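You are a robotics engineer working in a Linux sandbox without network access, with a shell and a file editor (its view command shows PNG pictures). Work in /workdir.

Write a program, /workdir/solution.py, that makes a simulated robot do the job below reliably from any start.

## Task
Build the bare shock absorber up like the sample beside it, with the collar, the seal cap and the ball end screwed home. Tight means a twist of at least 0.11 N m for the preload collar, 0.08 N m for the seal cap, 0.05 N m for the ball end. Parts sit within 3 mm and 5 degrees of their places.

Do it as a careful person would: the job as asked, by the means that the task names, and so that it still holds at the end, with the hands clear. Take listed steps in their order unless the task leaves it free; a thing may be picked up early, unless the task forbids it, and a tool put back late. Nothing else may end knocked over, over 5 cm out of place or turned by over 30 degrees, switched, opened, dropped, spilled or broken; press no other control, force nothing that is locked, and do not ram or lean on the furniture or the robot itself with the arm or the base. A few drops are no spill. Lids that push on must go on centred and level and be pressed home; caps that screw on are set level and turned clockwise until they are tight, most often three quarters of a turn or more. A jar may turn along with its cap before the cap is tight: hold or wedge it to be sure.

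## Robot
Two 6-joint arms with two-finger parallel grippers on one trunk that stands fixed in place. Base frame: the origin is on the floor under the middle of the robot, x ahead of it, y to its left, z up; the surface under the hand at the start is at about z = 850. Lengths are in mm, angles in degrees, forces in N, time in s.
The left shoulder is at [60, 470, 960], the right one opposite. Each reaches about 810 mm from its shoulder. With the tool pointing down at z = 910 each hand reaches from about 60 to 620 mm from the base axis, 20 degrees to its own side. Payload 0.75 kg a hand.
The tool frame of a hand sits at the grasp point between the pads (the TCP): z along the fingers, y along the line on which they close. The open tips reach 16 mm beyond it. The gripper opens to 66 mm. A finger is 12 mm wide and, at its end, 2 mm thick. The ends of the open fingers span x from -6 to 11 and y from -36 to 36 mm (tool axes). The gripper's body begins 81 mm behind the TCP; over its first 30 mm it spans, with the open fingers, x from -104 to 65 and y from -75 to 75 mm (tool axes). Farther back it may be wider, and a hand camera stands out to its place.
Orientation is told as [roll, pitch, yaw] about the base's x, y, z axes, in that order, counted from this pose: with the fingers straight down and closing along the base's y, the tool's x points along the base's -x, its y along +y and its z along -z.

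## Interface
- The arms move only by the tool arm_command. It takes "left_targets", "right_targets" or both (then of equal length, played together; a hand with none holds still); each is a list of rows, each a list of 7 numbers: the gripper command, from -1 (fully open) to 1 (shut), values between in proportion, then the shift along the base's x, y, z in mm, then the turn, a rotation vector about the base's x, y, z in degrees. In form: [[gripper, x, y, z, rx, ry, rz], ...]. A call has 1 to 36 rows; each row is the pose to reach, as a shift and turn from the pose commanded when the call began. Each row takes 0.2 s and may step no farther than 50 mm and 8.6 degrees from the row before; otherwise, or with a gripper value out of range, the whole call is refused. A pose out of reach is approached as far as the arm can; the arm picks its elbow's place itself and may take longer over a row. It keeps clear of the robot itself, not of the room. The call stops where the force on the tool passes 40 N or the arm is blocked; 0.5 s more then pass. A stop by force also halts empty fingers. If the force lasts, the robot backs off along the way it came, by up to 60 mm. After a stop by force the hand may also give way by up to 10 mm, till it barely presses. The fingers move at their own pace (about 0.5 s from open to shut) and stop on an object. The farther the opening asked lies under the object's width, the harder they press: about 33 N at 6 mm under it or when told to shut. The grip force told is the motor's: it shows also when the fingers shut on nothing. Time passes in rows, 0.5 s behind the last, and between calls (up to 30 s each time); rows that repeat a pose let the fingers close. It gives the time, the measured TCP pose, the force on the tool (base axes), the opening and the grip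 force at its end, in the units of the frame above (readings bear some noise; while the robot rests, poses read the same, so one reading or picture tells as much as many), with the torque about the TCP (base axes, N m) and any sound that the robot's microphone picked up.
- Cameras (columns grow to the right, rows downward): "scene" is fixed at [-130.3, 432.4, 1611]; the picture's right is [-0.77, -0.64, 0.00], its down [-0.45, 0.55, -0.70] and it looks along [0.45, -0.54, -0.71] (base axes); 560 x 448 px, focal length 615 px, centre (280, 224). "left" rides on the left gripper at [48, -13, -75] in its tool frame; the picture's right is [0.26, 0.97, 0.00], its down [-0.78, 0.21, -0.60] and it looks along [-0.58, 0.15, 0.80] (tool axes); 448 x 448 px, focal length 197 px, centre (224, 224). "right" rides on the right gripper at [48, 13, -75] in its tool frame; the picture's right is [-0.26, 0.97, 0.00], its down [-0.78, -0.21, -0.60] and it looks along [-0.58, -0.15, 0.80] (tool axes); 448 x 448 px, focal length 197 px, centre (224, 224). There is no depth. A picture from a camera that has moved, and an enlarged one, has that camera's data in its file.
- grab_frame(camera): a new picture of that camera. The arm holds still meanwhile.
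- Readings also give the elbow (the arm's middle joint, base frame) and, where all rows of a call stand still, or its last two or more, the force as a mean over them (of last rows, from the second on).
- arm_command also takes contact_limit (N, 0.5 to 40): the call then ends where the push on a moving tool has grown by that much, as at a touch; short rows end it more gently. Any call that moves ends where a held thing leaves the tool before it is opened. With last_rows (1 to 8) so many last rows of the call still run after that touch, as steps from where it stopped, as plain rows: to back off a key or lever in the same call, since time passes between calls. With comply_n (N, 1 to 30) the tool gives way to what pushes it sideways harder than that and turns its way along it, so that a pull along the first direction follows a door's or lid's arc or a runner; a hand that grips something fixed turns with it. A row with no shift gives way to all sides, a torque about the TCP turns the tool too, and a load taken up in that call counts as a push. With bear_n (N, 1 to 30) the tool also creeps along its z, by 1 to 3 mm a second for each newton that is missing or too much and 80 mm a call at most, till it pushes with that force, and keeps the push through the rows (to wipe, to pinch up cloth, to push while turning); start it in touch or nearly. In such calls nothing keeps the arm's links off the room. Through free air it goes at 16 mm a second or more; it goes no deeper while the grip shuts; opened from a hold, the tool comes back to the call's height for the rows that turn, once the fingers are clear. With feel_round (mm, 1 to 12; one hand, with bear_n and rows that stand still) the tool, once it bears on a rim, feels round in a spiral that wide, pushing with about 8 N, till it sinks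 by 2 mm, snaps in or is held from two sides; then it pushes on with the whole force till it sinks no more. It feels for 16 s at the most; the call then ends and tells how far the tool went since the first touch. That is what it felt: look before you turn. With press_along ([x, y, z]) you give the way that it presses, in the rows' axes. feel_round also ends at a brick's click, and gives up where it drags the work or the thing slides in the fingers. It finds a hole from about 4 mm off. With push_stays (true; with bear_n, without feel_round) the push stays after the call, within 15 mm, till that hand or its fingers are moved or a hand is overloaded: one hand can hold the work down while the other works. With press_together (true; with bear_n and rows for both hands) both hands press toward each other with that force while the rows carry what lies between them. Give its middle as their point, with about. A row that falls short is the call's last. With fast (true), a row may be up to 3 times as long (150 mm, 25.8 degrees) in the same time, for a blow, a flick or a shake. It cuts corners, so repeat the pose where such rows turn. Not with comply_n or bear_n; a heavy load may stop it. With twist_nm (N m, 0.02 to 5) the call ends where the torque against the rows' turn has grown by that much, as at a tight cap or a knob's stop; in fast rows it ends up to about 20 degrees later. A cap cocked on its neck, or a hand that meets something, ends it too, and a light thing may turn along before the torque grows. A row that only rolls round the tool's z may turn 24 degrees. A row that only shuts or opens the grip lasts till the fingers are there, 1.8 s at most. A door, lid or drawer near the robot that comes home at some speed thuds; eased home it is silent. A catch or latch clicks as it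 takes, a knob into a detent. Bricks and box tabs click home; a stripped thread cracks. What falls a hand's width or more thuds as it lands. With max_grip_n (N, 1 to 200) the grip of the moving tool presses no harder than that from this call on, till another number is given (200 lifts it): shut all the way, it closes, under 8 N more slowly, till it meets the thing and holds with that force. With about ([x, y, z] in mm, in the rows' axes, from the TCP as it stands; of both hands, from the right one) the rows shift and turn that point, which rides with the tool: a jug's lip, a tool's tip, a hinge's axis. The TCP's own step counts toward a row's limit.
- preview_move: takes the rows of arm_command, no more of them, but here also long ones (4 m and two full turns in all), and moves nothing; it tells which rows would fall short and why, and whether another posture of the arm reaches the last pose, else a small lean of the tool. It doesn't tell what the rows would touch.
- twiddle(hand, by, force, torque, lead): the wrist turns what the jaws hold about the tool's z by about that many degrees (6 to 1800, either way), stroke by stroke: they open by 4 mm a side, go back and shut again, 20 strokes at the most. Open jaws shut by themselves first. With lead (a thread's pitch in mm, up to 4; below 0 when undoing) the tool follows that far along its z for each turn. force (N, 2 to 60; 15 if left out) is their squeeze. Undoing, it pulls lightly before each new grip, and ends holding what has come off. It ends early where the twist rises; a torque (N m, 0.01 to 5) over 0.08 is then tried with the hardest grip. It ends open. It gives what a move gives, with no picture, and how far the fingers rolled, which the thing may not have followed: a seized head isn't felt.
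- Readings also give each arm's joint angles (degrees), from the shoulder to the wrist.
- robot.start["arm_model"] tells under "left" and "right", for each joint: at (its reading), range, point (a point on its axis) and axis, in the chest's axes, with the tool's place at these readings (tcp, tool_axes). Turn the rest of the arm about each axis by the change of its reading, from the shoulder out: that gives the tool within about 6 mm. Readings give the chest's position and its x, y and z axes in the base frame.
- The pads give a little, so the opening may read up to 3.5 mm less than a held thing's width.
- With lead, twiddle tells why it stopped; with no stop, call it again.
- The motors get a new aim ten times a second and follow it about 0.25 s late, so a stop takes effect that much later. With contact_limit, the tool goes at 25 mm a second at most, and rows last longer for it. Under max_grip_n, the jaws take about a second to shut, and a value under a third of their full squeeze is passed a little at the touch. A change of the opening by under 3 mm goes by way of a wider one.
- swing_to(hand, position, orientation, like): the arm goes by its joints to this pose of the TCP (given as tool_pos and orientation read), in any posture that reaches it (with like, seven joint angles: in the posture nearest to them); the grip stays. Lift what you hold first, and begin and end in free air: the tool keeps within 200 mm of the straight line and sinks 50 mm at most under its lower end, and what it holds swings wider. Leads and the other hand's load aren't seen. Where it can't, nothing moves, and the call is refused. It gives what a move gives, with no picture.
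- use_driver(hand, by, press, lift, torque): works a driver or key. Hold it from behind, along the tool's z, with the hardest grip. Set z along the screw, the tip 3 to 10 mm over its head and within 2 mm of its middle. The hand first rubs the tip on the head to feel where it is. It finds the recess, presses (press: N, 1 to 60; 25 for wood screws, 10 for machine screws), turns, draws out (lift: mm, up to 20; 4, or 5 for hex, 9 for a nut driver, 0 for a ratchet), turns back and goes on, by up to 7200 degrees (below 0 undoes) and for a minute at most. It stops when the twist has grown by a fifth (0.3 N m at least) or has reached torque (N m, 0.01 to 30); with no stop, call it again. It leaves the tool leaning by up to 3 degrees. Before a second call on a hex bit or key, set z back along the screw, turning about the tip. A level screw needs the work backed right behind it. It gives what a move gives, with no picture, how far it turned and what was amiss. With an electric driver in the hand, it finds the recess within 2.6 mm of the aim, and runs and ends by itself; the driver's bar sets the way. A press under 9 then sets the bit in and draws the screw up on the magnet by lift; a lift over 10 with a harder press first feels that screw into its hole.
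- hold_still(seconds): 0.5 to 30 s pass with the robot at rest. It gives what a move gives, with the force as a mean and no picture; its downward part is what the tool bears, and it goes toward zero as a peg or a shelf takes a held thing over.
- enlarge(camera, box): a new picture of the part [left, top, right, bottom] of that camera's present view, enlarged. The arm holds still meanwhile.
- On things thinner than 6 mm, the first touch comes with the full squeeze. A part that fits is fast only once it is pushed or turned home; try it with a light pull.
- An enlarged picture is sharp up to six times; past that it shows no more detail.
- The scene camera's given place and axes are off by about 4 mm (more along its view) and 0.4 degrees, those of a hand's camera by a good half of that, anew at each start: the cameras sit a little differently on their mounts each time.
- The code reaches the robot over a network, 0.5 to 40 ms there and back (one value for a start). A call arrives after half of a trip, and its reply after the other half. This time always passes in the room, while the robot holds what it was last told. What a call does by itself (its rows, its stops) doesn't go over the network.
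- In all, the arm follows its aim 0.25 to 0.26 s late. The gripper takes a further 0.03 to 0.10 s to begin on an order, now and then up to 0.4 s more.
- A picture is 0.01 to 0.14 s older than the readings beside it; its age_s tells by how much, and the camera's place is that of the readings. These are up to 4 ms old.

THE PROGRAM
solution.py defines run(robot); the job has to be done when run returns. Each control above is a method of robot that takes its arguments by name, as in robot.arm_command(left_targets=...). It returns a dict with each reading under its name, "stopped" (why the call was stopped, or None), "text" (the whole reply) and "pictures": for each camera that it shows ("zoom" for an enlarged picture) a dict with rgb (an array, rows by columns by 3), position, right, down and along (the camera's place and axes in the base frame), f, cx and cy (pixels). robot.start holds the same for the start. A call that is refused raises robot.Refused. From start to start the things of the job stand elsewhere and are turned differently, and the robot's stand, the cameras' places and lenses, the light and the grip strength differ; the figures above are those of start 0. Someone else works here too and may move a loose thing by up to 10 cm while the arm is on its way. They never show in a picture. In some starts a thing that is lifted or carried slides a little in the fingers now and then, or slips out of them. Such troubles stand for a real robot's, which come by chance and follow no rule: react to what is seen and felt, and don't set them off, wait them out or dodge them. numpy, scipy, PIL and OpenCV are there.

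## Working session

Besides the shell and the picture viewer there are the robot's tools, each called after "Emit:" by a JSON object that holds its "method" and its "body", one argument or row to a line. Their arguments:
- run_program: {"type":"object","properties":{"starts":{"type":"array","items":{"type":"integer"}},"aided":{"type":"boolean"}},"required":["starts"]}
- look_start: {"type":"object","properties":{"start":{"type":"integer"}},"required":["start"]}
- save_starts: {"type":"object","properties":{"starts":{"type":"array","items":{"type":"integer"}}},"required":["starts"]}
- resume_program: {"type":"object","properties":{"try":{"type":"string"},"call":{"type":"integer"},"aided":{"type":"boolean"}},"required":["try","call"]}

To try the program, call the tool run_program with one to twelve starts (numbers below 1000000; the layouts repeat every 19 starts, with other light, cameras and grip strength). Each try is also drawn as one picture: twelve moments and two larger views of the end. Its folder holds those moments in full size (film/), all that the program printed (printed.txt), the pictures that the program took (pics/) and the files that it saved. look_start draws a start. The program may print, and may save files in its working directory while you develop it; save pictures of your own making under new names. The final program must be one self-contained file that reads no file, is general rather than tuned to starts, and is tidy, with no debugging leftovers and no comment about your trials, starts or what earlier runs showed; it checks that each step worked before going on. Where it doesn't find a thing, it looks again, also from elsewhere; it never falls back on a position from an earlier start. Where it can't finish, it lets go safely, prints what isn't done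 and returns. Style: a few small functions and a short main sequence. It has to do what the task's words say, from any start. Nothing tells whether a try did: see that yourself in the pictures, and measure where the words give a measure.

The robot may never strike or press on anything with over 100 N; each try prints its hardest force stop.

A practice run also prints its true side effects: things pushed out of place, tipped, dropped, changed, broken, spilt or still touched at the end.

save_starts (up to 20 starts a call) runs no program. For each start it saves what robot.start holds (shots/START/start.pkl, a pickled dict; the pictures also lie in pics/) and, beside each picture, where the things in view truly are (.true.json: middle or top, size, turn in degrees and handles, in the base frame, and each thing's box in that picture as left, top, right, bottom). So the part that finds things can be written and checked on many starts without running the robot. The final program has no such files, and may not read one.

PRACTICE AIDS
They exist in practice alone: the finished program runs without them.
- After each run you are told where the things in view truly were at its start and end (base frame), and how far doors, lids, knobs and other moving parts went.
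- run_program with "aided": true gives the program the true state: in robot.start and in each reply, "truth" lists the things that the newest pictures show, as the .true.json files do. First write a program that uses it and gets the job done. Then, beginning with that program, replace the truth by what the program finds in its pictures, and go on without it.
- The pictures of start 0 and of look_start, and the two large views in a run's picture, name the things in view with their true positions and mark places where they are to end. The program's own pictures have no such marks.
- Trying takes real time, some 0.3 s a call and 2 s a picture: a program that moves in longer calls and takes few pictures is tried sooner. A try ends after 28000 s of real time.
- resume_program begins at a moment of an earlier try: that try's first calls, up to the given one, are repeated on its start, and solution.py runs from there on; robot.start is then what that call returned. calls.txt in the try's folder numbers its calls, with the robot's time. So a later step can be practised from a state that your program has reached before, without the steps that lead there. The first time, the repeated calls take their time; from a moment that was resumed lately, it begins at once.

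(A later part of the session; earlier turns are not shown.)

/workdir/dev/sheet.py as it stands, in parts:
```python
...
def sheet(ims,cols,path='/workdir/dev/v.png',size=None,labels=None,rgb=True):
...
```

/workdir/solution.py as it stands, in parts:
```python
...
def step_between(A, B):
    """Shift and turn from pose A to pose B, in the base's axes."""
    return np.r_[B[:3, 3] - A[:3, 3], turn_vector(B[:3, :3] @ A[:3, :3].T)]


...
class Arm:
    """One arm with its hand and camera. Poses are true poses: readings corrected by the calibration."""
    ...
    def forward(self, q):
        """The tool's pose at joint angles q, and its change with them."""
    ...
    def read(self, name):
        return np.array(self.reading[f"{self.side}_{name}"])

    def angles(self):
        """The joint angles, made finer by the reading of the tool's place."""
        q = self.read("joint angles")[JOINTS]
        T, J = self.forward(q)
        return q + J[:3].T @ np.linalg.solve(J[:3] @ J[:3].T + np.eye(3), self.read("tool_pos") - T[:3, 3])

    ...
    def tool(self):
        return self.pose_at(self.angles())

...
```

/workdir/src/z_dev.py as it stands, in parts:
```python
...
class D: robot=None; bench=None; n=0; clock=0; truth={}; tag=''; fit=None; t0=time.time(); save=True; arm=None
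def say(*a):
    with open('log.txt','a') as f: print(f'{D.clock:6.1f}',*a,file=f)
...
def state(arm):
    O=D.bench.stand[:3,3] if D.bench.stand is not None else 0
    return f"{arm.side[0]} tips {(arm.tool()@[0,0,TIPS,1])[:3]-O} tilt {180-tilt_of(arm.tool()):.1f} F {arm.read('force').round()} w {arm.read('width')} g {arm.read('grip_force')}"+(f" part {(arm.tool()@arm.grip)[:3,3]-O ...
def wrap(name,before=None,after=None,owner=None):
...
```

View /workdir/runs/039_start5010/film.png

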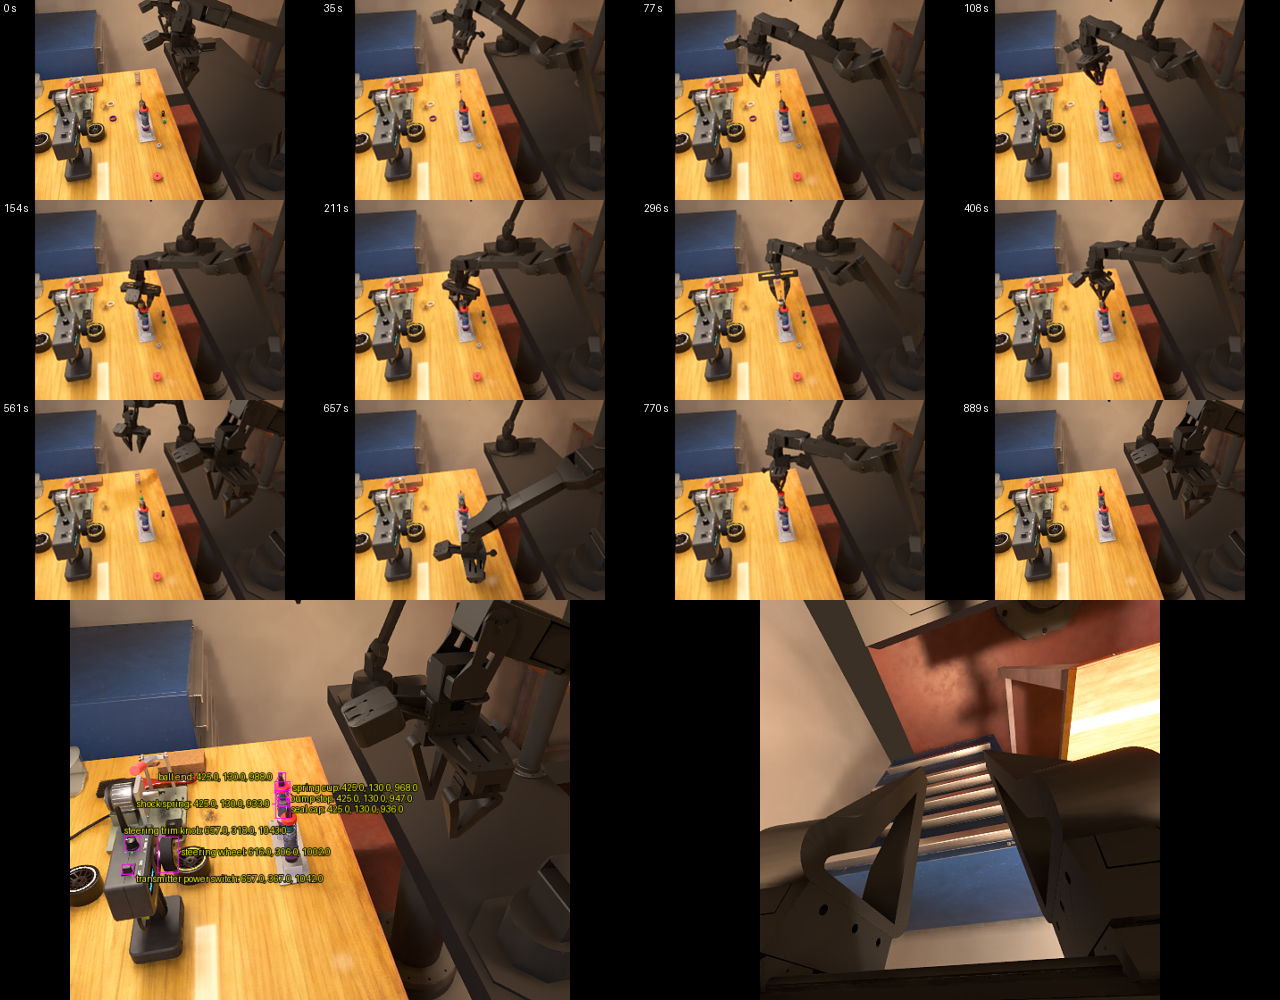

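View /workdir/runs/039_start5000/film.png

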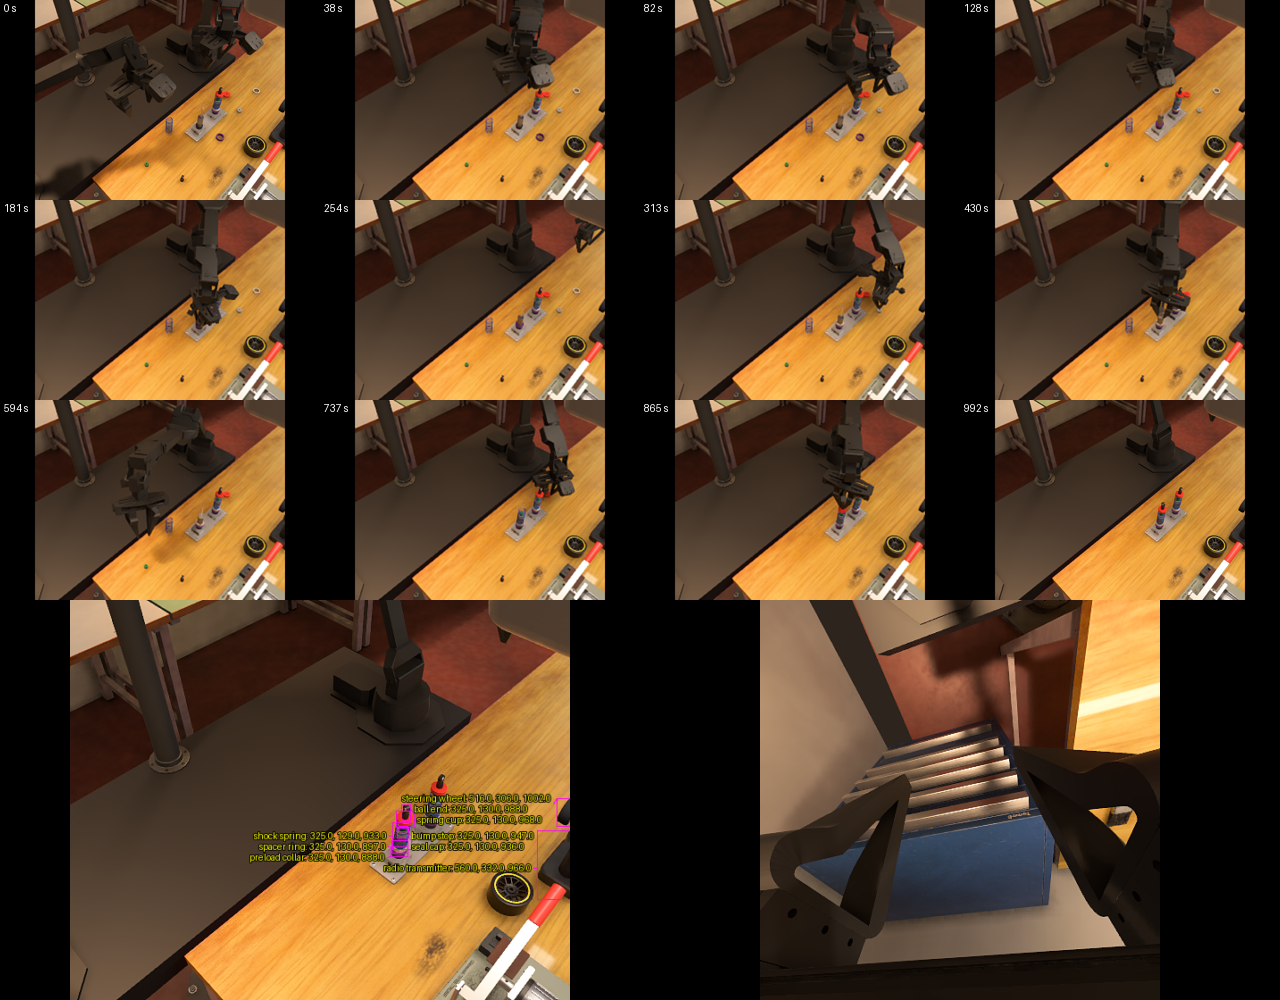

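```bash
cd /workdir; ls runs/039_start5010/pics | tail -6; ls runs/039_start5000/pics | wc -l; awk '$2>470 && $2<640' runs/039_start5000/calls.txt | tr '\n' ';' | cut -c1-6000; echo; ls runs/039_start5000/pics | grep png | tr '\n' ' ' | cut -c1-3000; cat dev/sheet.py; cat src/z_dev.py
```

```text
577_zoom.json
577_zoom.png
717_zoom.json
717_zoom.png
718_zoom.json
718_zoom.png
252
355 470.5 s arm_command;356 471.4 s arm_command;357 472.3 s arm_command;358 473.2 s arm_command;359 474.1 s arm_command;360 475.3 s arm_command;361 476.2 s arm_command;362 477.1 s arm_command;363 478.0 s arm_command;364 478.9 s arm_command;365 479.9 s arm_command;366 480.9 s arm_command;367 481.8 s arm_command;368 482.9 s arm_command;369 484.0 s arm_command;370 484.9 s arm_command;371 485.9 s arm_command;372 487.0 s arm_command;373 487.9 s arm_command;374 488.8 s arm_command;375 489.7 s arm_command;376 490.6 s arm_command;377 491.6 s arm_command;378 492.5 s arm_command;379 493.4 s arm_command;380 494.5 s arm_command;381 499.5 s arm_command;382 500.6 s arm_command;383 500.6 s enlarge;384 501.1 s enlarge;385 504.0 s arm_command;386 504.9 s arm_command;387 504.9 s enlarge;388 508.3 s enlarge;389 509.7 s enlarge;390 512.6 s arm_command;391 514.1 s arm_command;392 514.1 s enlarge;393 515.6 s arm_command;394 516.5 s arm_command;395 517.5 s arm_command;396 518.4 s arm_command;397 519.3 s arm_command;398 521.4 s arm_command;399 522.3 s arm_command;400 523.5 s arm_command;401 524.4 s arm_command;402 528.0 s arm_command;403 529.3 s arm_command;404 529.3 s enlarge;405 529.9 s enlarge;406 532.7 s arm_command;407 532.7 s enlarge;408 542.5 s arm_command;409 546.3 s arm_command;410 546.3 s enlarge;411 546.6 s enlarge;412 550.9 s arm_command;413 555.1 s arm_command;414 556.0 s arm_command;415 556.0 s enlarge;416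 560.0 s enlarge;417 563.0 s arm_command;418 564.5 s arm_command;419 564.5 s enlarge;420 566.0 s arm_command;421 566.9 s arm_command;422 567.8 s arm_command;423 568.7 s arm_command;424 569.6 s arm_command;425 570.6 s arm_command;426 571.5 s arm_command;427 572.4 s arm_command;428 573.3 s arm_command;429 576.0 s arm_command;430 577.0 s arm_command;431 578.1 s arm_command;432 581.7 s arm_command;433 582.9 s arm_command;434 582.9 s enlarge;435 586.9 s enlarge;436 594.1 s arm_command;437 601.2 s arm_command;438 602.8 s arm_command;439 604.0 s arm_command;440 604.0 s enlarge;441 607.9 s enlarge;442 615.1 s arm_command;443 622.1 s arm_command;444 623.7 s arm_command;445 625.2 s arm_command;446 625.2 s enlarge;447 628.6 s enlarge;448 630.0 s enlarge;449 633.0 s arm_command;450 634.9 s arm_command;451 634.9 s enlarge;452 636.6 s arm_command;453 637.5 s arm_command;454 638.5 s arm_command;455 639.4 s arm_command;

000_left.png 000_right.png 000_scene.png 004_scene.png 005_zoom.png 008_zoom.png 009_zoom.png 012_zoom.png 015_zoom.png 017_zoom.png 018_zoom.png 019_zoom.png 021_zoom.png 024_zoom.png 025_zoom.png 026_zoom.png 030_zoom.png 031_zoom.png 033_zoom.png 036_zoom.png 038_zoom.png 039_zoom.png 043_zoom.png 044_zoom.png 048_zoom.png 049_zoom.png 050_zoom.png 051_zoom.png 056_zoom.png 067_zoom.png 068_zoom.png 069_zoom.png 071_zoom.png 072_zoom.png 088_zoom.png 089_zoom.png 091_zoom.png 208_zoom.png 209_zoom.png 213_zoom.png 214_zoom.png 215_zoom.png 218_zoom.png 226_zoom.png 227_zoom.png 228_zoom.png 230_zoom.png 231_zoom.png 248_zoom.png 249_zoom.png 252_zoom.png 253_zoom.png 254_zoom.png 258_zoom.png 267_zoom.png 268_zoom.png 269_zoom.png 272_zoom.png 273_zoom.png 286_zoom.png 287_zoom.png 289_zoom.png 424_zoom.png 425_zoom.png 429_zoom.png 430_zoom.png 431_zoom.png 434_zoom.png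 446_zoom.png 447_zoom.png 450_zoom.png 453_zoom.png 454_zoom.png 458_zoom.png 459_zoom.png 463_zoom.png 478_zoom.png 479_zoom.png 485_zoom.png 486_zoom.png 491_zoom.png 492_zoom.png 494_zoom.png 497_zoom.png 505_zoom.png 506_zoom.png 507_zoom.png 509_zoom.png 510_zoom.png 524_zoom.png 525_zoom.png 528_zoom.png 529_zoom.png 532_zoom.png 542_zoom.png 543_zoom.png 544_zoom.png 547_zoom.png 548_zoom.png 560_zoom.png 561_zoom.png 564_zoom.png 565_zoom.png 568_zoom.png 579_zoom.png 580_zoom.png 581_zoom.png 583_zoom.png 584_zoom.png 594_zoom.png 595_zoom.png 598_zoom.png 599_zoom.png 605_zoom.png 606_zoom.png 609_zoom.png 616_zoom.png 617_zoom.png 618_zoom.png 620_zoom.png 621_zoom.png 636_zoom.png 637_zoom.png 639_zoom.png 779_zoom.png 780_zoom.png 
import cv2,numpy as np
def sheet(ims,cols,path='/workdir/dev/v.png',size=None,labels=None,rgb=True):
    out=[]
    for i,im in enumerate(ims):
        im=np.ascontiguousarray(im[:,:,::-1] if rgb else im)
        h,w=size or ims[0].shape[:2]
        if im.shape[:2]!=(h,w):
            k=min(h/im.shape[0],w/im.shape[1]); im=cv2.resize(im,(int(im.shape[1]*k),int(im.shape[0]*k)),interpolation=cv2.INTER_AREA if k<1 else cv2.INTER_CUBIC)
            c=np.zeros((h,w,3),np.uint8); c[:im.shape[0],:im.shape[1]]=im; im=c
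        cv2.putText(im,str(labels[i] if labels else i),(3,14),0,0.5,(0,255,0),1); out.append(im)
    while len(out)%cols: out.append(np.zeros_like(out[0]))
    cv2.imwrite(path,np.vstack([np.hstack(out[i:i+cols]) for i in range(0,len(out),cols)]))


# ======== development hooks
import pickle, time, functools, traceback
np.set_printoptions(precision=2, suppress=True, linewidth=250)
class D: robot=None; bench=None; n=0; clock=0; truth={}; tag=''; fit=None; t0=time.time(); save=True; arm=None
def say(*a):
    with open('log.txt','a') as f: print(f'{D.clock:6.1f}',*a,file=f)
def draw(pic, T, shape):
    im = pic['rgb'].copy()
    for u, v in in_picture(pic, T, shape(inv(T)[:3, 3]))[1]: im[int(v):int(v)+2, int(u)] = (0,255,0)
    return im
class Spy:
    Refused=property(lambda s:s.r.Refused)
    def __init__(s,robot): s.r=robot; s.start=robot.start; s.calls=0; s.note(robot.start)
    def note(s,r):
        D.clock=r.get('clock',D.clock)
        for t in r.get('truth',[]): D.truth[t['name']]=dict(t,at=D.clock)
    def __getattr__(s,name):
        def call(**k):
            r=getattr(s.r,name)(**k); s.note(r); s.calls+=1
            extra=[l for l in r['text'].split('\n') if l.strip() and not l.startswith(('left_','right_','clock','chest','left joints','right joints'))]
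            if r.get('stopped') or (extra and name=='arm_command'): say('   call',s.calls,name,'stopped:',r.get('stopped'),extra)
            return r
        return call
def tr(part):
    t=D.truth.get(part.name)
    return f"true {t['centre']} yaw {t['yaw']} tilt {t['tilt']} age {D.clock-t['at']:.0f}" if t else ''
def state(arm):
    O=D.bench.stand[:3,3] if D.bench.stand is not None else 0
    return f"{arm.side[0]} tips {(arm.tool()@[0,0,TIPS,1])[:3]-O} tilt {180-tilt_of(arm.tool()):.1f} F {arm.read('force').round()} w {arm.read('width')} g {arm.read('grip_force')}"+(f" part {(arm.tool()@arm.grip)[:3,3]-O}" if arm.held else '')
def wrap(name,before=None,after=None,owner=None):
    f=getattr(owner,name) if owner else globals()[name]
    @functools.wraps(f)
    def g(*a,**k):
        if before: before(*a,**k)
        try: r=f(*a,**k)
        except Trouble as e: say('TROUBLE in',name,':',e); raise
        if after: after(r,*a,**k)
        return r
    setattr(owner,name,g) if owner else globals().__setitem__(name,g)
def after_locate(r,pic,shape,guesses,doubt):
    share,T,H=r; D.fit=(pic,T,share); D.n+=1
    say(f' [{D.n}] {D.tag} share {share:.2f} off',untwist(inv(guesses[0])@T),'doubt',np.array(doubt))
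    cv2.imwrite(f't{D.n:03d}.jpg',draw(pic,T,shape)[:,:,::-1],[cv2.IMWRITE_JPEG_QUALITY,85])
    if D.save:
        arm=D.arm; more=dict(side=arm.side,lens=arm.lens(),tool=arm.tool(),width=float(arm.read('width')),grip=arm.grip,spin=arm.spin,held=arm.held and arm.held.name) if arm else {}
        pickle.dump(dict(tag=D.tag,T=T,share=share,guesses=guesses,doubt=doubt,stand=D.bench.stand,mounted=[p.name for p in D.bench.model.mounted],truth=dict(D.truth),pic={k:pic[k] for k in('rgb','position','right','down','along','f','cx','cy')},**more),open(f't{D.n:03d}.pkl','wb'))
wrap('locate',after=after_locate)
wrap('likeness',after=lambda r,*a:setattr(D,'like',r))
def tag(t): D.tag=t
wrap('look',before=lambda arm,*a,**k:setattr(D,'arm',arm),owner=Arm)
wrap('find_fingers',before=lambda arm:tag('fingers'),owner=Arm)
wrap('find_stand',before=lambda b:tag('scene'),after=lambda r,b:say('STAND',untwist(b.stand)))
wrap('see_stand',before=lambda b,arm:tag('stand'))
wrap('see_caught',before=lambda b,p:say('CAUGHT?',p.name),after=lambda r,b,p:say('CAUGHT',None if r is None else (apply(r,p.height/2*UP),'head %.0f tilt %.0f'%(heading(r[:3,2]),tilt_of(r))),tr(p)))
wrap('calibrate',after=lambda r,arm,*a:len(arm.sightings)==3 and say('cal',arm.side,arm.calibration),owner=Arm)
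wrap('see_below',before=lambda arm,part,P:tag('table '+part.name))
wrap('see_held',before=lambda arm:tag('held '+arm.held.name),after=lambda r,arm:say('    grip',arm.grip[:3,3],arm.grip[:3,2]*57.3,state(arm)))
wrap('see_part',after=lambda r,arm,part,*a,**k:say('    like %.2f'%D.like,'colour %.2f'%colour_share(D.fit[0],part,D.fit[1]),'ok' if r[0] else 'NO',(arm.camera()@D.fit[1])[:3,3],'spin %.0f'%untwist(arm.camera()@D.fit[1])[5],tr(part)))
wrap('gap_to_seat',before=lambda b,part:say('INSPECT',part.name),after=lambda r,b,part:say('GAP',part.name,r and round(r,1),tr(part)))
_sp=see_part
def see_part(arm,part,P,doubt,shape=None,*a,**k):
    if shape and not arm.held: tag('mounted '+part.name)
    if k.get('colour'): tag('far '+part.name)
    return _sp(arm,part,P,doubt,shape,*a,**k)
def after_likely(r,pic,camera,thing,*a):
    if r: say('   likely',getattr(thing,'name','stand'),[(round(float(c),2),P[:2,3].round().tolist()) for c,P in r[:2]])
wrap('likely_poses',after=after_likely)
wrap('scan',before=lambda b,arm,c,parts:say('SCAN',arm.side,c.round()))
wrap('choose_grasp',after=lambda r,b,part,arms:say('GRASP',part.name,r[0].side,'yaw %.0f'%heading(-r[1][:3,0]),'lean %.0f'%np.degrees(np.arcsin(-r[1][2,0])),'direct',r[3],'lies',lies(b.loose[part]),'tilt %.0f'%(90-tilt_of(r[2]))))
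wrap('take',before=lambda b,part:say('TAKE',part.name,'call',b.robot.calls))
wrap('put_on',before=lambda b,arm,part:say('PUT ON',part.name,'call',b.robot.calls))
wrap('put_down',before=lambda b,arm,part:say('PUT DOWN',part.name))
wrap('screw',before=lambda b,part:say('SCREW',part.name,'call',b.robot.calls))
wrap('stroke_plan',after=lambda r,b,part:say('STROKES',r[0].side,r[1],np.array(r[3:])))
wrap('set_opening',after=lambda r,arm,o,**k:say('  open %.0f'%o,state(arm)),owner=Arm)
wrap('move',after=lambda r,arm,*g,**k:k.get('touching') and say('  touch to %.1f'%((g[-1]@arm.grip)[2,3]-TABLE),state(arm)),owner=Arm)
wrap('settle',after=lambda r,arm,goal,*a,**k:say('  settled',apply(goal,k.get('lever',(0,0,TIPS)))-apply(arm.tool(),k.get('lever',(0,0,TIPS)))),owner=Arm)
PLAYS=[]
def before_play(arm,path,touching=False): D.before=arm.angles(); D.cmd=arm.command; D.sag=arm.sag
def after_play(r,arm,path,touching=False):
    PLAYS.append(dict(side=arm.side,before=D.before,cmd0=D.cmd,sag0=D.sag,want=path[-1],prev=path[-2] if len(path)>1 else D.before,n=len(path),cmd=arm.command,q=arm.angles(),touching=touching,settle=D.settle,clock=D.clock,J=arm.forward(arm.angles())[1],held=bool(arm.held)))
D.settle=0; D.count=0
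wrap('play',before=before_play,after=after_play,owner=Arm)
def before_settle(*a,**k): D.count+=1; D.settle=D.count
wrap('settle',before=before_settle,after=lambda *a,**k:setattr(D,'settle',0),owner=Arm)
def stroke_log(r,arm):
    s=D.strokes; t=D.truth.get(s.part.name,{})
    say(f'   turned {s.turned:.0f} tw {r:.2f} med {np.median(s.twists+[r]):.2f} lag6 {abs((arm.command-arm.angles())[5]):.1f}',state(arm),t.get('yaw'),t.get('centre'),t.get('tilt'))
wrap('twist',after=stroke_log,owner=Arm)
wrap('stroke',before=lambda s,*a:setattr(D,'strokes',s),after=lambda r,s,*a:say('  stroke',a[0],'most %.2f'%r[0],'rolled',r[1]),owner=Strokes)
_Bench=Bench
class Bench(_Bench):
    def __init__(s,robot): super().__init__(robot); D.bench=s
_run=run
def run(robot):
    try: _run(Spy(robot))
    except Exception: say(traceback.format_exc()); print(traceback.format_exc()[-600:])
    pickle.dump(PLAYS,open('plays.pkl','wb'))
    say('END',[p.name for p in D.bench.model.mounted],'real %.0f'%(time.time()-D.t0))
```

```bash
cd /workdir; awk '$2>625 && $2<800' runs/039_start5000/calls.txt | sed 's/ s arm_command/ a/; s/ s enlarge/ E/' | tr '\n' ';' | cut -c1-6000; echo
cat > dev/pp.py <<'E'
import sys,cv2,glob,os
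sys.path.insert(0,'/workdir/dev')
from sheet import sheet
d=sys.argv[1]; ns=sys.argv[2:]
fs=[glob.glob(f'{d}/pics/{int(n):03d}_*.png')[0] for n in ns]
sheet([cv2.imread(f) for f in fs],min(5,len(fs)),size=(300,300) if len(fs)>4 else (448,448),labels=ns,rgb=False)
E
python3 dev/pp.py runs/039_start5010 717 718; cp dev/v.png dev/v1.png
python3 dev/pp.py runs/039_start5000 446 447 450 453 454 458 459 463 478 479 485 486 491 492 494 497 505 506 507 509; cp dev/v.png dev/v2.png; cat runs/039_start5000/pics/478_zoom.json
```

```text
445 625.2 a;446 625.2 E;447 628.6 E;448 630.0 E;449 633.0 a;450 634.9 a;451 634.9 E;452 636.6 a;453 637.5 a;454 638.5 a;455 639.4 a;456 641.5 a;457 642.4 a;458 645.8 a;459 645.8 E;460 646.4 E;461 646.6 E;462 648.4 a;463 648.4 E;464 648.8 E;465 650.0 a;466 651.0 a;467 651.9 a;468 652.8 a;469 654.7 a;470 658.9 a;471 660.4 a;472 662.3 a;473 664.2 a;474 665.4 a;475 668.1 a;476 669.2 a;477 669.2 E;478 669.8 E;479 672.1 a;480 673.0 a;481 673.1 E;482 675.1 E;483 680.9 a;484 682.2 a;485 682.2 E;486 684.6 a;487 685.5 a;488 686.4 a;489 687.3 a;490 688.2 a;491 689.2 a;492 691.3 a;493 692.2 a;494 695.0 a;495 695.0 E;496 695.6 E;497 695.9 E;498 700.1 a;499 700.1 E;500 700.4 E;501 703.1 a;502 704.0 a;503 705.0 a;504 705.9 a;505 707.9 a;506 709.4 a;507 710.9 a;508 712.4 a;509 713.6 a;510 715.9 a;511 717.0 a;512 717.0 E;513 717.7 E;514 722.9 a;515 723.8 a;516 723.8 E;517 725.4 E;518 727.6 a;519 729.1 a;520 729.1 E;521 730.7 a;522 731.6 a;523 732.5 a;524 733.5 a;525 734.4 a;526 735.3 a;527 737.2 a;528 738.6 a;529 742.0 a;530 742.0 E;531 742.9 E;532 743.1 E;533 744.5 a;534 744.5 E;535 744.8 E;536 745.9 a;537 746.8 a;538 747.7 a;539 748.6 a;540 750.8 a;541 752.5 a;542 753.6 a;543 755.8 a;544 756.9 a;545 756.9 E;546 757.6 E;547 760.3 a;548 761.2 a;549 761.2 E;550 762.5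 E;551 770.7 a;552 775.2 a;553 779.7 a;554 780.8 a;555 780.8 E;556 781.9 E;557 789.9 a;558 791.4 a;559 791.4 E;560 793.7 a;561 794.6 a;562 795.5 a;563 797.8 a;564 799.3 a;

{"position": [194.2, -23.1, 1122.9], "right": [0.3733, 0.9186, -0.13], "down": [0.6558, -0.1622, 0.7373], "along": [0.6562, -0.3604, -0.663], "f": 449.7, "cx": 210.3, "cy": 482.3, "age_s": 0.032}
```

View /workdir/dev/v1.png

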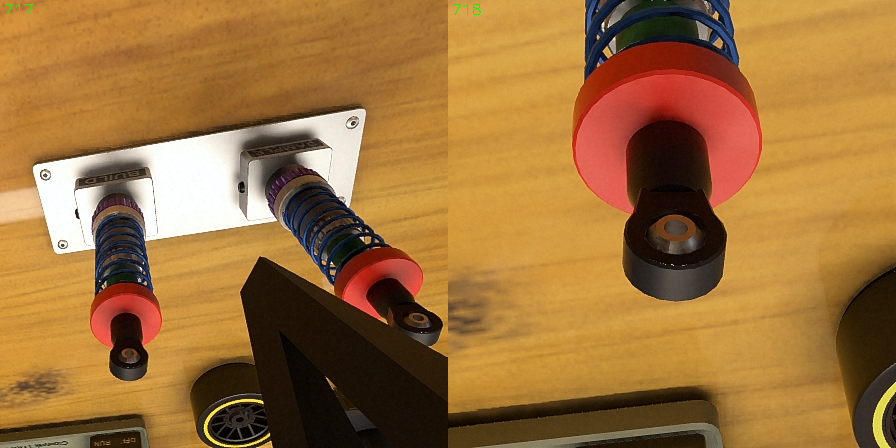

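View /workdir/dev/v2.png

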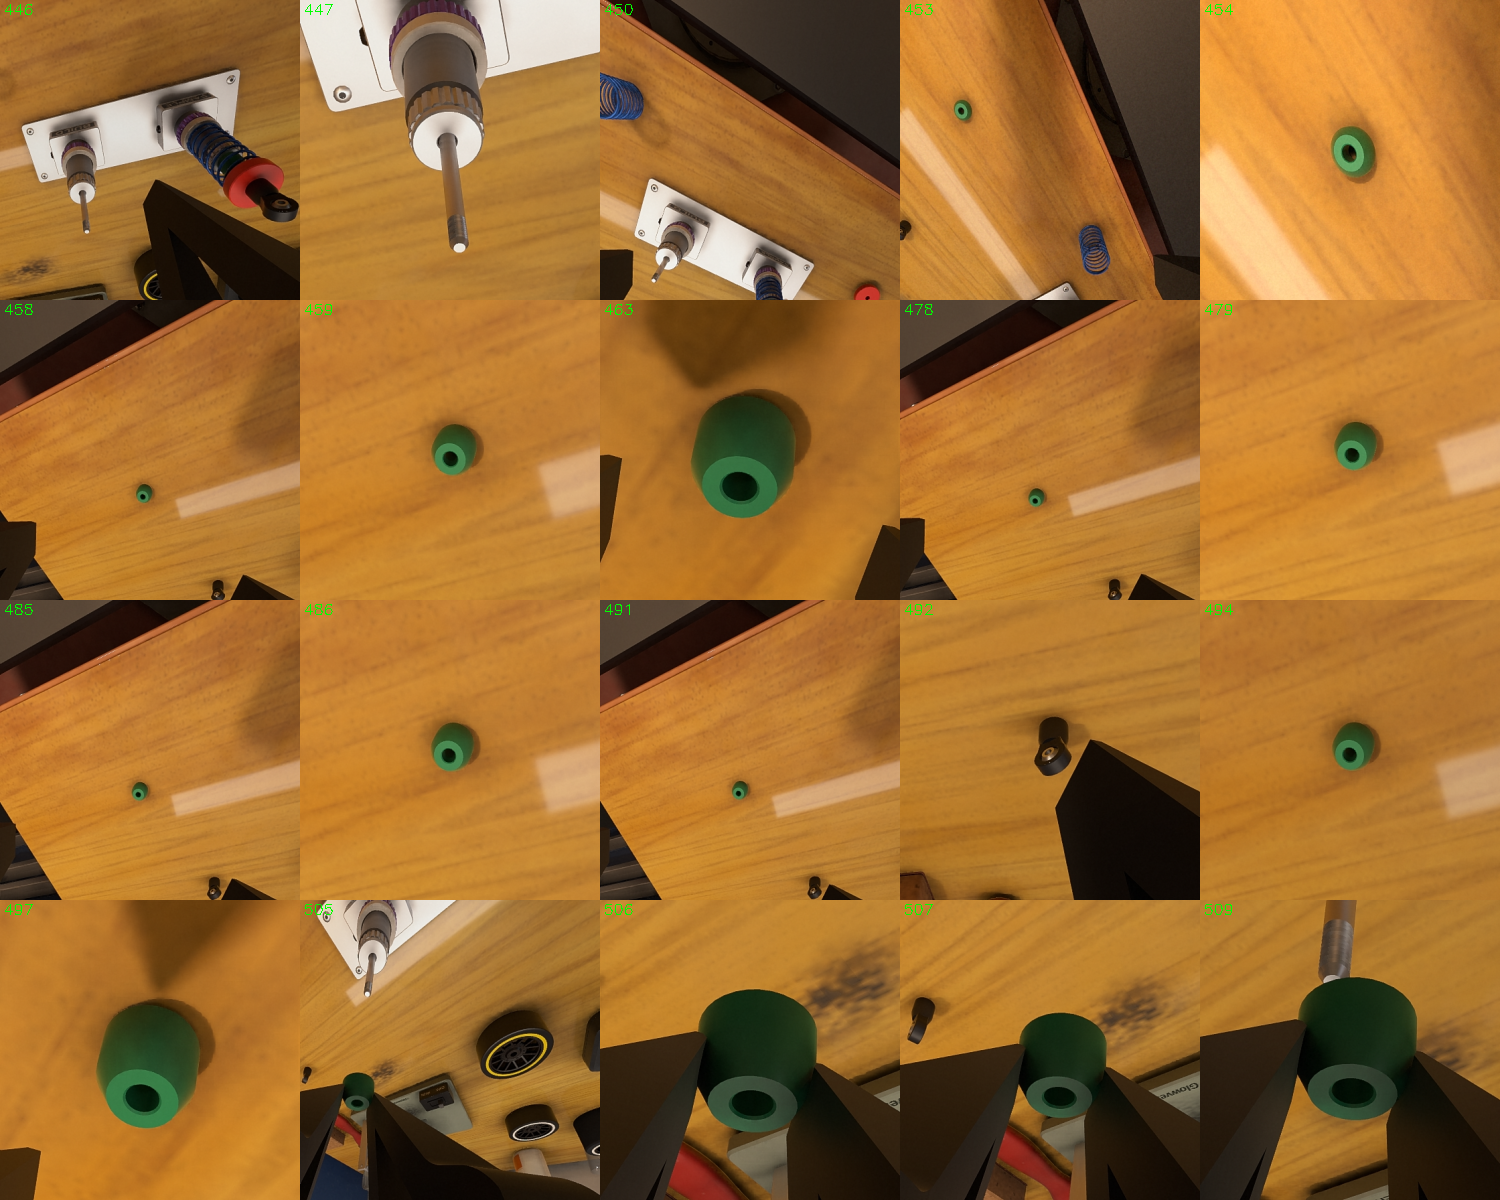

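```bash
cd /workdir; cat > src/exp12.py <<'E'


# log of every motion that ends far from its command
_send=Arm.send
def send(self,commands,turn_limit=8.0,**options):
    q0,c0=self.angles(),self.command
    try: _send(self,commands,turn_limit,**options)
    except Trouble as e:
        say('HELD',self.side,e,'from',q0,'cmd0',c0,'got',self.angles(),'F',self.read('force'),'all',self.read('joint angles'),'limits',self.limits.T,'text',self.reading['text'][:300].replace('\n',' | '))
        for q in commands: say('      cmd',q,self.forward(q)[0][:3,3])
        raise
Arm.send=send
wrap('travel',after=lambda r,b,arm,T:say('  travelled',arm.angles(),state(arm)),owner=_Bench)
wrap('come_down',after=lambda r,arm,goal:say('  came down; miss',step_between(arm.tool(),goal),'q',arm.angles(),'cmd',arm.command,state(arm)),owner=Arm)
D.save=False
E
cat mk.sh; ./mk.sh exp12 || ./mk.sh src/exp12.py; tail -5 solution.py
```

```text
#!/bin/bash
cd /workdir; cat src/a_geometry.py src/b_shapes.py src/c_vision.py src/d_arm.py src/e_plan.py src/f_bench.py src/g_see.py src/h_job.py src/z_dev.py "$@" > solution.py; python3 -c "import solution"
def run(robot):
    try: _run(Spy(robot))
    except Exception: say(traceback.format_exc()); print(traceback.format_exc()[-600:])
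    pickle.dump(PLAYS,open('plays.pkl','wb'))
    say('END',[p.name for p in D.bench.model.mounted],'real %.0f'%(time.time()-D.t0))cat: exp12: No such file or directory
```

```bash
cd /workdir; ./mk.sh src/exp12.py; tail -4 solution.py | cut -c1-150
```

```text
Arm.send=send
wrap('travel',after=lambda r,b,arm,T:say('  travelled',arm.angles(),state(arm)),owner=_Bench)
wrap('come_down',after=lambda r,arm,goal:say('  came down; miss',step_between(arm.tool(),goal),'q',arm.angles(),'cmd',arm.command,state(arm)),owner=Ar
D.save=False
```

Emit:
{"method": "run_program", "body": {
  "starts": [5000],
  "aided": true
}}

```text
start 5000: the program ran to its end; ended at 848 s after 657 calls; force stops 0; side effects: none; picture: runs/040_start5000/film.png
truly, at the start (base frame, mm): bump stop middle [292.0, -98.0, 855.0], turned 8.0 degrees; spacer ring middle [373.0, 448.0, 854.0], turned -94.0 degrees; shock spring middle [250.0, 54.0, 882.0], turned 121.0 degrees; spring cup middle [299.0, 343.0, 856.0], turned -17.0 degrees; preload collar middle [400.0, 158.0, 854.0], turned -31.0 degrees; seal cap middle [381.0, 309.0, 856.0], turned 131.0 degrees; ball end middle [409.0, -56.0, 864.0], turned -71.0 degrees; steering wheel middle [516.0, 306.0, 1002.0], turned to 0.0 degrees (shut 0.0, open 35.0); steering trim knob middle [557.0, 318.0, 1043.0], turned to -0.0 degrees (shut -90.0, open 90.0); transmitter power switch middle [557.0, 367.0, 1042.0], slid to 0.0 (shut 0.0, open 8.0); yellow-ringed spare front wheel middle [510.0, 200.0, 867.0], turned -90.0 degrees; truing lever middle [576.0, 53.0, 1005.0], turned to -0.0 degrees (shut 0.0, open 28.0); radio transmitter middle [560.0, 332.0, 966.0], turned -90.0 degrees; truer switch middle [544.0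, 104.0, 890.0], slid to 0.0 (shut 0.0, open 12.0); sanding block middle [540.0, -165.0, 865.0], turned 0.0 degrees; truer arbor middle [583.0, 30.0, 920.0], turned to -0.0 degrees (shut 0.0, open 360.0)
truly, at the end (base frame, mm): bump stop middle [325.0, 130.0, 947.0], turned 39.0 degrees; spacer ring middle [325.0, 130.0, 897.0], turned -53.0 degrees; shock spring middle [325.0, 130.0, 933.0], turned 138.0 degrees; spring cup middle [325.0, 130.0, 968.0], turned -41.0 degrees; preload collar middle [325.0, 130.0, 888.0], turned 98.0 degrees; seal cap middle [325.0, 130.0, 936.0], turned -163.0 degrees; ball end middle [325.0, 130.0, 988.0], turned -21.0 degrees; transmitter power switch middle [557.0, 367.0, 1042.0], slid to 0.0 (shut 0.0, open 8.0); steering wheel middle [516.0, 306.0, 1002.0], turned to 0.0 degrees (shut 0.0, open 35.0); steering trim knob middle [557.0, 318.0, 1043.0], turned to -0.0 degrees (shut -90.0, open 90.0); radio transmitter middle [560.0, 332.0, 966.0], turned -90.0 degrees
truly, parts that move: steering wheel turns from 0 (shut) to 35 (open) degrees: 0 at the start, 0 to 0 on the way, 0 at the end; steering trim knob turns from -90 (shut) to 90 (open) degrees: -0 at the start, -0 to -0 on the way, -0 at the end; transmitter power switch slides from 0 (shut) to 8 (open) mm: 0 at the start, 0 to 0 on the way, 0 at the end; truing lever turns from 0 (shut) to 28 (open) degrees: -0 at the start, -0 to -0 on the way, -0 at the end; truer switch slides from 0 (shut) to 12 (open) mm: 0 at the start, 0 to 0 on the way, 0 at the end; truer arbor turns from 0 (shut) to 360 (open) degrees: -0 at the start, -0 to -0 on the way, -0 at the end; throttle trigger turns from 0 (shut) to 24 (open) degrees: -0 at the start, -0 to -0 on the way, -0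 at the end; pack D connector turns from 0 (shut) to 40 (open) degrees: -0 at the start, -0 to -0 on the way, -0 at the end
The preload collar is screwed home with 0.32 N m.
Trying again: the seal cap does not show under the hand.
The seal cap is screwed home with 0.15 N m.
The ball end is screwed home with 0.12 N m.
The shock absorber is built.
```

```bash
cd /workdir; cat > solution.py <<'E'
def run(robot):
    s = robot.start
    print(s.get("stopped"))
    print(s["text"][:1500])
    print({k: v for k, v in s.get("arm_model", {}).get("left", {}).items() if k in ("range", "at")})
    r = robot.grab_frame(camera="scene")
    r = robot.grab_frame(camera="left")
E
grep -n "GRASP bump" -B3 -A25 runs/040_start5000/log.txt | cut -c1-220 | sed -n 1,70p
```

```text
437- 498.1     like 0.88 colour 0.77 ok [325.95 133.79 930.17] spin -0 true [325.0, 130.0, 936.0] yaw -163.0 tilt 0 age 0
438- 498.1 GAP seal cap -0.3 true [325.0, 130.0, 936.0] yaw -163.0 tilt 0 age 0
439- 498.1 TAKE bump stop call 380
440: 498.1 GRASP bump stop left yaw -70 lean 16 direct True lies False tilt 90
441- 501.5   travelled [71.48 33.74 41.8  -2.81 90.54 34.6 ] l tips [ -78.34 -183.1   192.32] tilt 13.7 F [-2. 11. -5.] w 65.9 g 0.0
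442- 502.4   open 66 l tips [ -78.42 -183.63  192.43] tilt 13.8 F [-1.  5. -2.] w 65.9 g 0.1
443- 502.4 SCAN left [290. -95. 850.]
444- 502.4    likely ball end [(0.61, [317.0, -254.0]), (0.62, [318.0, -254.0])]
445- 502.4    likely spring cup [(0.9, [190.0, -167.0]), (0.91, [190.0, -68.0])]
446- 502.4    likely bump stop [(0.31, [293.0, -95.0])]
447- 502.4  [61] far bump stop share 0.58 off [-0.23  0.21 -0.16  0.02 -0.01 -0.  ] doubt [2.  2.  0.4 0.2 0.2 0.1]
448- 502.4     like 0.81 colour 1.00 ok [292.63 -94.46 849.84] spin -0 true [292.0, -98.0, 855.0] yaw 8.0 tilt 0 age 0
449: 502.4 GRASP bump stop left yaw -70 lean 16 direct True lies False tilt 90
450- 508.7   travelled [68.97 39.91 37.44 -2.31 78.54 -3.  ] l tips [ -34.69 -231.91  171.16] tilt 23.9 F [-6. 12. -4.] w 30.4 g 0.1
451- 510.2  [62] table bump stop share 0.85 off [-0.92 -1.08  0.09  0.03 -0.01  0.  ] doubt [3.  3.  1.5 0.2 0.2 0.1]
452- 510.2     like 0.87 colour 1.00 ok [291.71 -95.54 850.09] spin -0 true [292.0, -98.0, 855.0] yaw 8.0 tilt 0 age 0
453- 514.4   settled [0.31 0.17 1.33]
454- 516.2   settled [-0.   -0.14 -0.17]
455- 516.2   came down; miss [ 0.04 -0.13 -0.17 -0.05  0.16  0.08] q [68.85 48.66 51.15 -2.31 63.96 -3.3 ] cmd [68.92 47.98 49.98 -2.34 63.48 -3.03] l tips [ -33.01 -232.25    5.73] tilt 16.0 F [ 1.  2. -0.] w 30.4 g 0.0
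456- 518.3   open 0 l tips [ -32.82 -234.1     6.38] tilt 16.5 F [ 2. -5.  0.] w 12.8 g 6.7
457- 519.2   open 0 l tips [ -33.31 -232.26    6.02] tilt 16.0 F [-2.  7.  0.] w 12.2 g 26.2
458- 519.2 PUT ON bump stop call 395
459- 522.6   travelled [54.03  3.04 90.   -3.83 69.93  1.9 ] l tips [  1.61  -4.64 184.11] tilt 16.8 F [ 4. -6.  1.] w 12.2 g 26.3 part [ -0.23  -2.38 178.14]
460- 522.6  [63] stand share 0.87 off [ 0.32 -0.61 -0.19 -0.03  0.05  0.03] doubt [4.  4.  4.  0.8 0.8 0.8]
461- 522.6  [64] held bump stop share 0.87 off [-1.51 -0.11  0.87 -1.93 -0.95  0.  ] doubt [1.5  0.7  1.5  2.   2.   0.03]
462- 522.6     like 0.88 colour 1.00 ok [ 324.25  133.09 1029.07] spin -50 true [323.0, 130.0, 1034.0] yaw 37.0 tilt 3 age 0
463- 522.6  [65] held bump stop share 0.85 off [-1.57 -0.16  0.94 -2.11 -1.04  0.  ] doubt [ 5.   1.5  7.  15.  22.   0.1]
464- 522.6     like 0.87 colour 1.00 ok [ 324.18  133.11 1029.14] spin -50 true [323.0, 130.0, 1034.0] yaw 37.0 tilt 3 age 0
465- 522.6     grip [ 5.74 -0.11 21.72] [-14.87   2.08 -55.3 ] l tips [  1.33  -4.09 184.19] tilt 16.9 F [ 4. -6.  1.] w 12.2 g 26.3 part [ -1.57  -0.72 179.07]
466- 525.2  [66] held bump stop share 0.89 off [-0.08 -0.04  0.1  -0.14 -0.06 -0.  ] doubt [1.5  0.7  1.5  2.   2.   0.03]
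467- 525.2     like 0.88 colour 1.00 ok [325.45 134.21 995.23] spin -50 true [324.0, 131.0, 1000.0] yaw 38.0 tilt 1 age 0
468- 525.2  [67] held bump stop share 0.87 off [-0.04 -0.03  0.04 -0.14 -0.05 -0.  ] doubt [ 5.   1.5  7.  15.  22.   0.1]
469- 525.2     like 0.88 colour 1.00 ok [325.49 134.18 995.17] spin -50 true [324.0, 131.0, 1000.0] yaw 38.0 tilt 1 age 0
470- 525.2     grip [ 5.78 -0.15 21.6 ] [-14.81   2.22 -55.31] l tips [  2.62  -3.14 150.16] tilt 15.7 F [0. 1. 3.] w 12.2 g 26.2 part [ -0.37   0.4  145.23]
471- 533.0   settled [-0.09  0.23  0.11]
472- 534.9   touch to 123.8 l tips [  4.75  -5.4  137.7 ] tilt 16.1 F [-2.  3. 16.] w 12.2 g 25.9 part [  1.81  -1.87 132.75]
473- 539.1   touch to 121.8 l tips [  3.78  -4.62 131.67] tilt 15.6 F [ 2. -4.  5.] w 12.2 g 25.4 part [  0.87  -1.   126.76]
474- 541.0   touch to 112.7 l tips [  3.99  -4.88 130.26] tilt 16.4 F [-5.  8. 17.] w 12.2 g 26.2 part [  1.06  -1.37 125.28]
```

Emit:
{"method": "resume_program", "body": {
  "try": "039_start5000",
  "call": 436,
  "aided": true
}}

```text
start 5000: the program ran to its end; ended at 594 s after 2 calls; force stops 0; side effects: none; picture: runs/041_start5000/film.png
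truly, at the start (base frame, mm): bump stop middle [292.0, -98.0, 855.0], turned 8.0 degrees; spacer ring middle [373.0, 448.0, 854.0], turned -94.0 degrees; shock spring middle [250.0, 54.0, 882.0], turned 121.0 degrees; spring cup middle [299.0, 343.0, 856.0], turned -17.0 degrees; preload collar middle [400.0, 158.0, 854.0], turned -31.0 degrees; seal cap middle [381.0, 309.0, 856.0], turned 131.0 degrees; ball end middle [409.0, -56.0, 864.0], turned -71.0 degrees; steering wheel middle [516.0, 306.0, 1002.0], turned to 0.0 degrees (shut 0.0, open 35.0); steering trim knob middle [557.0, 318.0, 1043.0], turned to -0.0 degrees (shut -90.0, open 90.0); transmitter power switch middle [557.0, 367.0, 1042.0], slid to 0.0 (shut 0.0, open 8.0); yellow-ringed spare front wheel middle [510.0, 200.0, 867.0], turned -90.0 degrees; truing lever middle [576.0, 53.0, 1005.0], turned to -0.0 degrees (shut 0.0, open 28.0); radio transmitter middle [560.0, 332.0, 966.0], turned -90.0 degrees; truer switch middle [544.0, 104.0, 890.0], slid to 0.0 (shut 0.0, open 12.0); sanding block middle [540.0, -165.0, 865.0], turned 0.0 degrees; truer arbor middle [583.0, 30.0, 920.0], turned to -0.0 degrees (shut 0.0, open 360.0)
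truly, at the end (base frame, mm): bump stop middle [295.0, -104.0, 855.0], turned 15.0 degrees; spacer ring middle [325.0, 130.0, 897.0], turned -53.0 degrees; shock spring middle [250.0, 54.0, 882.0], turned 121.0 degrees; spring cup middle [299.0, 343.0, 856.0], turned -17.0 degrees; preload collar middle [325.0, 130.0, 889.0], turned 98.0 degrees; seal cap middle [325.0, 130.0, 936.0], turned -109.0 degrees; ball end middle [409.0, -56.0, 864.0], turned -71.0 degrees; truing lever middle [576.0, 53.0, 1005.0], turned to -0.0 degrees (shut 0.0, open 28.0); truer arbor middle [583.0, 30.0, 920.0], turned to -0.0 degrees (shut 0.0, open 360.0); truer switch middle [544.0, 104.0, 890.0], slid to 0.0 (shut 0.0, open 12.0); tyre truer middle [600.0, 30.0, 910.0], turned -90.0 degrees; dusting brush middle [620.0, -100.0, 858.0], turned 0.0 degrees; yellow-ringed spare front wheel middle [510.0, 200.0, 867.0], turned -90.0 degrees
truly, parts that move: steering wheel turns from 0 (shut) to 35 (open) degrees: 0 at the start, 0 to 0 on the way, 0 at the end; steering trim knob turns from -90 (shut) to 90 (open) degrees: -0 at the start, -0 to -0 on the way, -0 at the end; transmitter power switch slides from 0 (shut) to 8 (open) mm: 0 at the start, 0 to 0 on the way, 0 at the end; truing lever turns from 0 (shut) to 28 (open) degrees: -0 at the start, -0 to -0 on the way, -0 at the end; truer switch slides from 0 (shut) to 12 (open) mm: 0 at the start, 0 to 0 on the way, 0 at the end; truer arbor turns from 0 (shut) to 360 (open) degrees: -0 at the start, -0 to -0 on the way, -0 at the end; pack D connector turns from 0 (shut) to 40 (open) degrees: -0 at the start, -0 to -0 on the way, -0 at the end
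None
clock: 594.1
left_tool_pos: [282.8, -100.2, 1037.2]
left_orientation: [8.6, 24.2, 160.4]
left_force: [-3.6, 13.2, -4.0]
left_wrist_torque: [-0.11, 0.09, -0.02]
left_width: 30.1
left_grip_force: 0.1
left_joint angles: [73.1, 43.2, 0.0, 31.5, -13.8, 83.6, -129.6]
left_elbow: [132.0, 232.0, 1138.0]
right_tool_pos: [283.9, -471.7, 1166.1]
right_orientation: [3.9, 3.4, 0.3]
right_force: [-0.6, -0.1, 0.8]
right_wrist_torque: [0.0, 0.0, -0.01]
right_width: 65.9
right_grip_force: 0.0
right_joint angles: [-3.7, -19.8, 0.0, 89.7, 4.0, 113.7, -2.4]
right_elbow: [15.0, -467.1, 1261.9]
left joints allow a turn about the tool's z of: [40.0, -300.0]
chest position: [0.1, -0.2, 959.8]
chest axes: [[1.0, 0.0, 0.0], [0.0, 1.0, 0.0], [0.0, 0.0, 1.0]]
{'at': [49.38, 3.24, 0.01, 74.43, 0.14, 103.51, 49.25], 'range': [[-175.0, 175.0], [-104.0, 70.0], [0.0, 0.0], [2.0, 178.0], [-175.0, 175.0], [-105.0, 126.0], [-175.0, 175.0]]}
```

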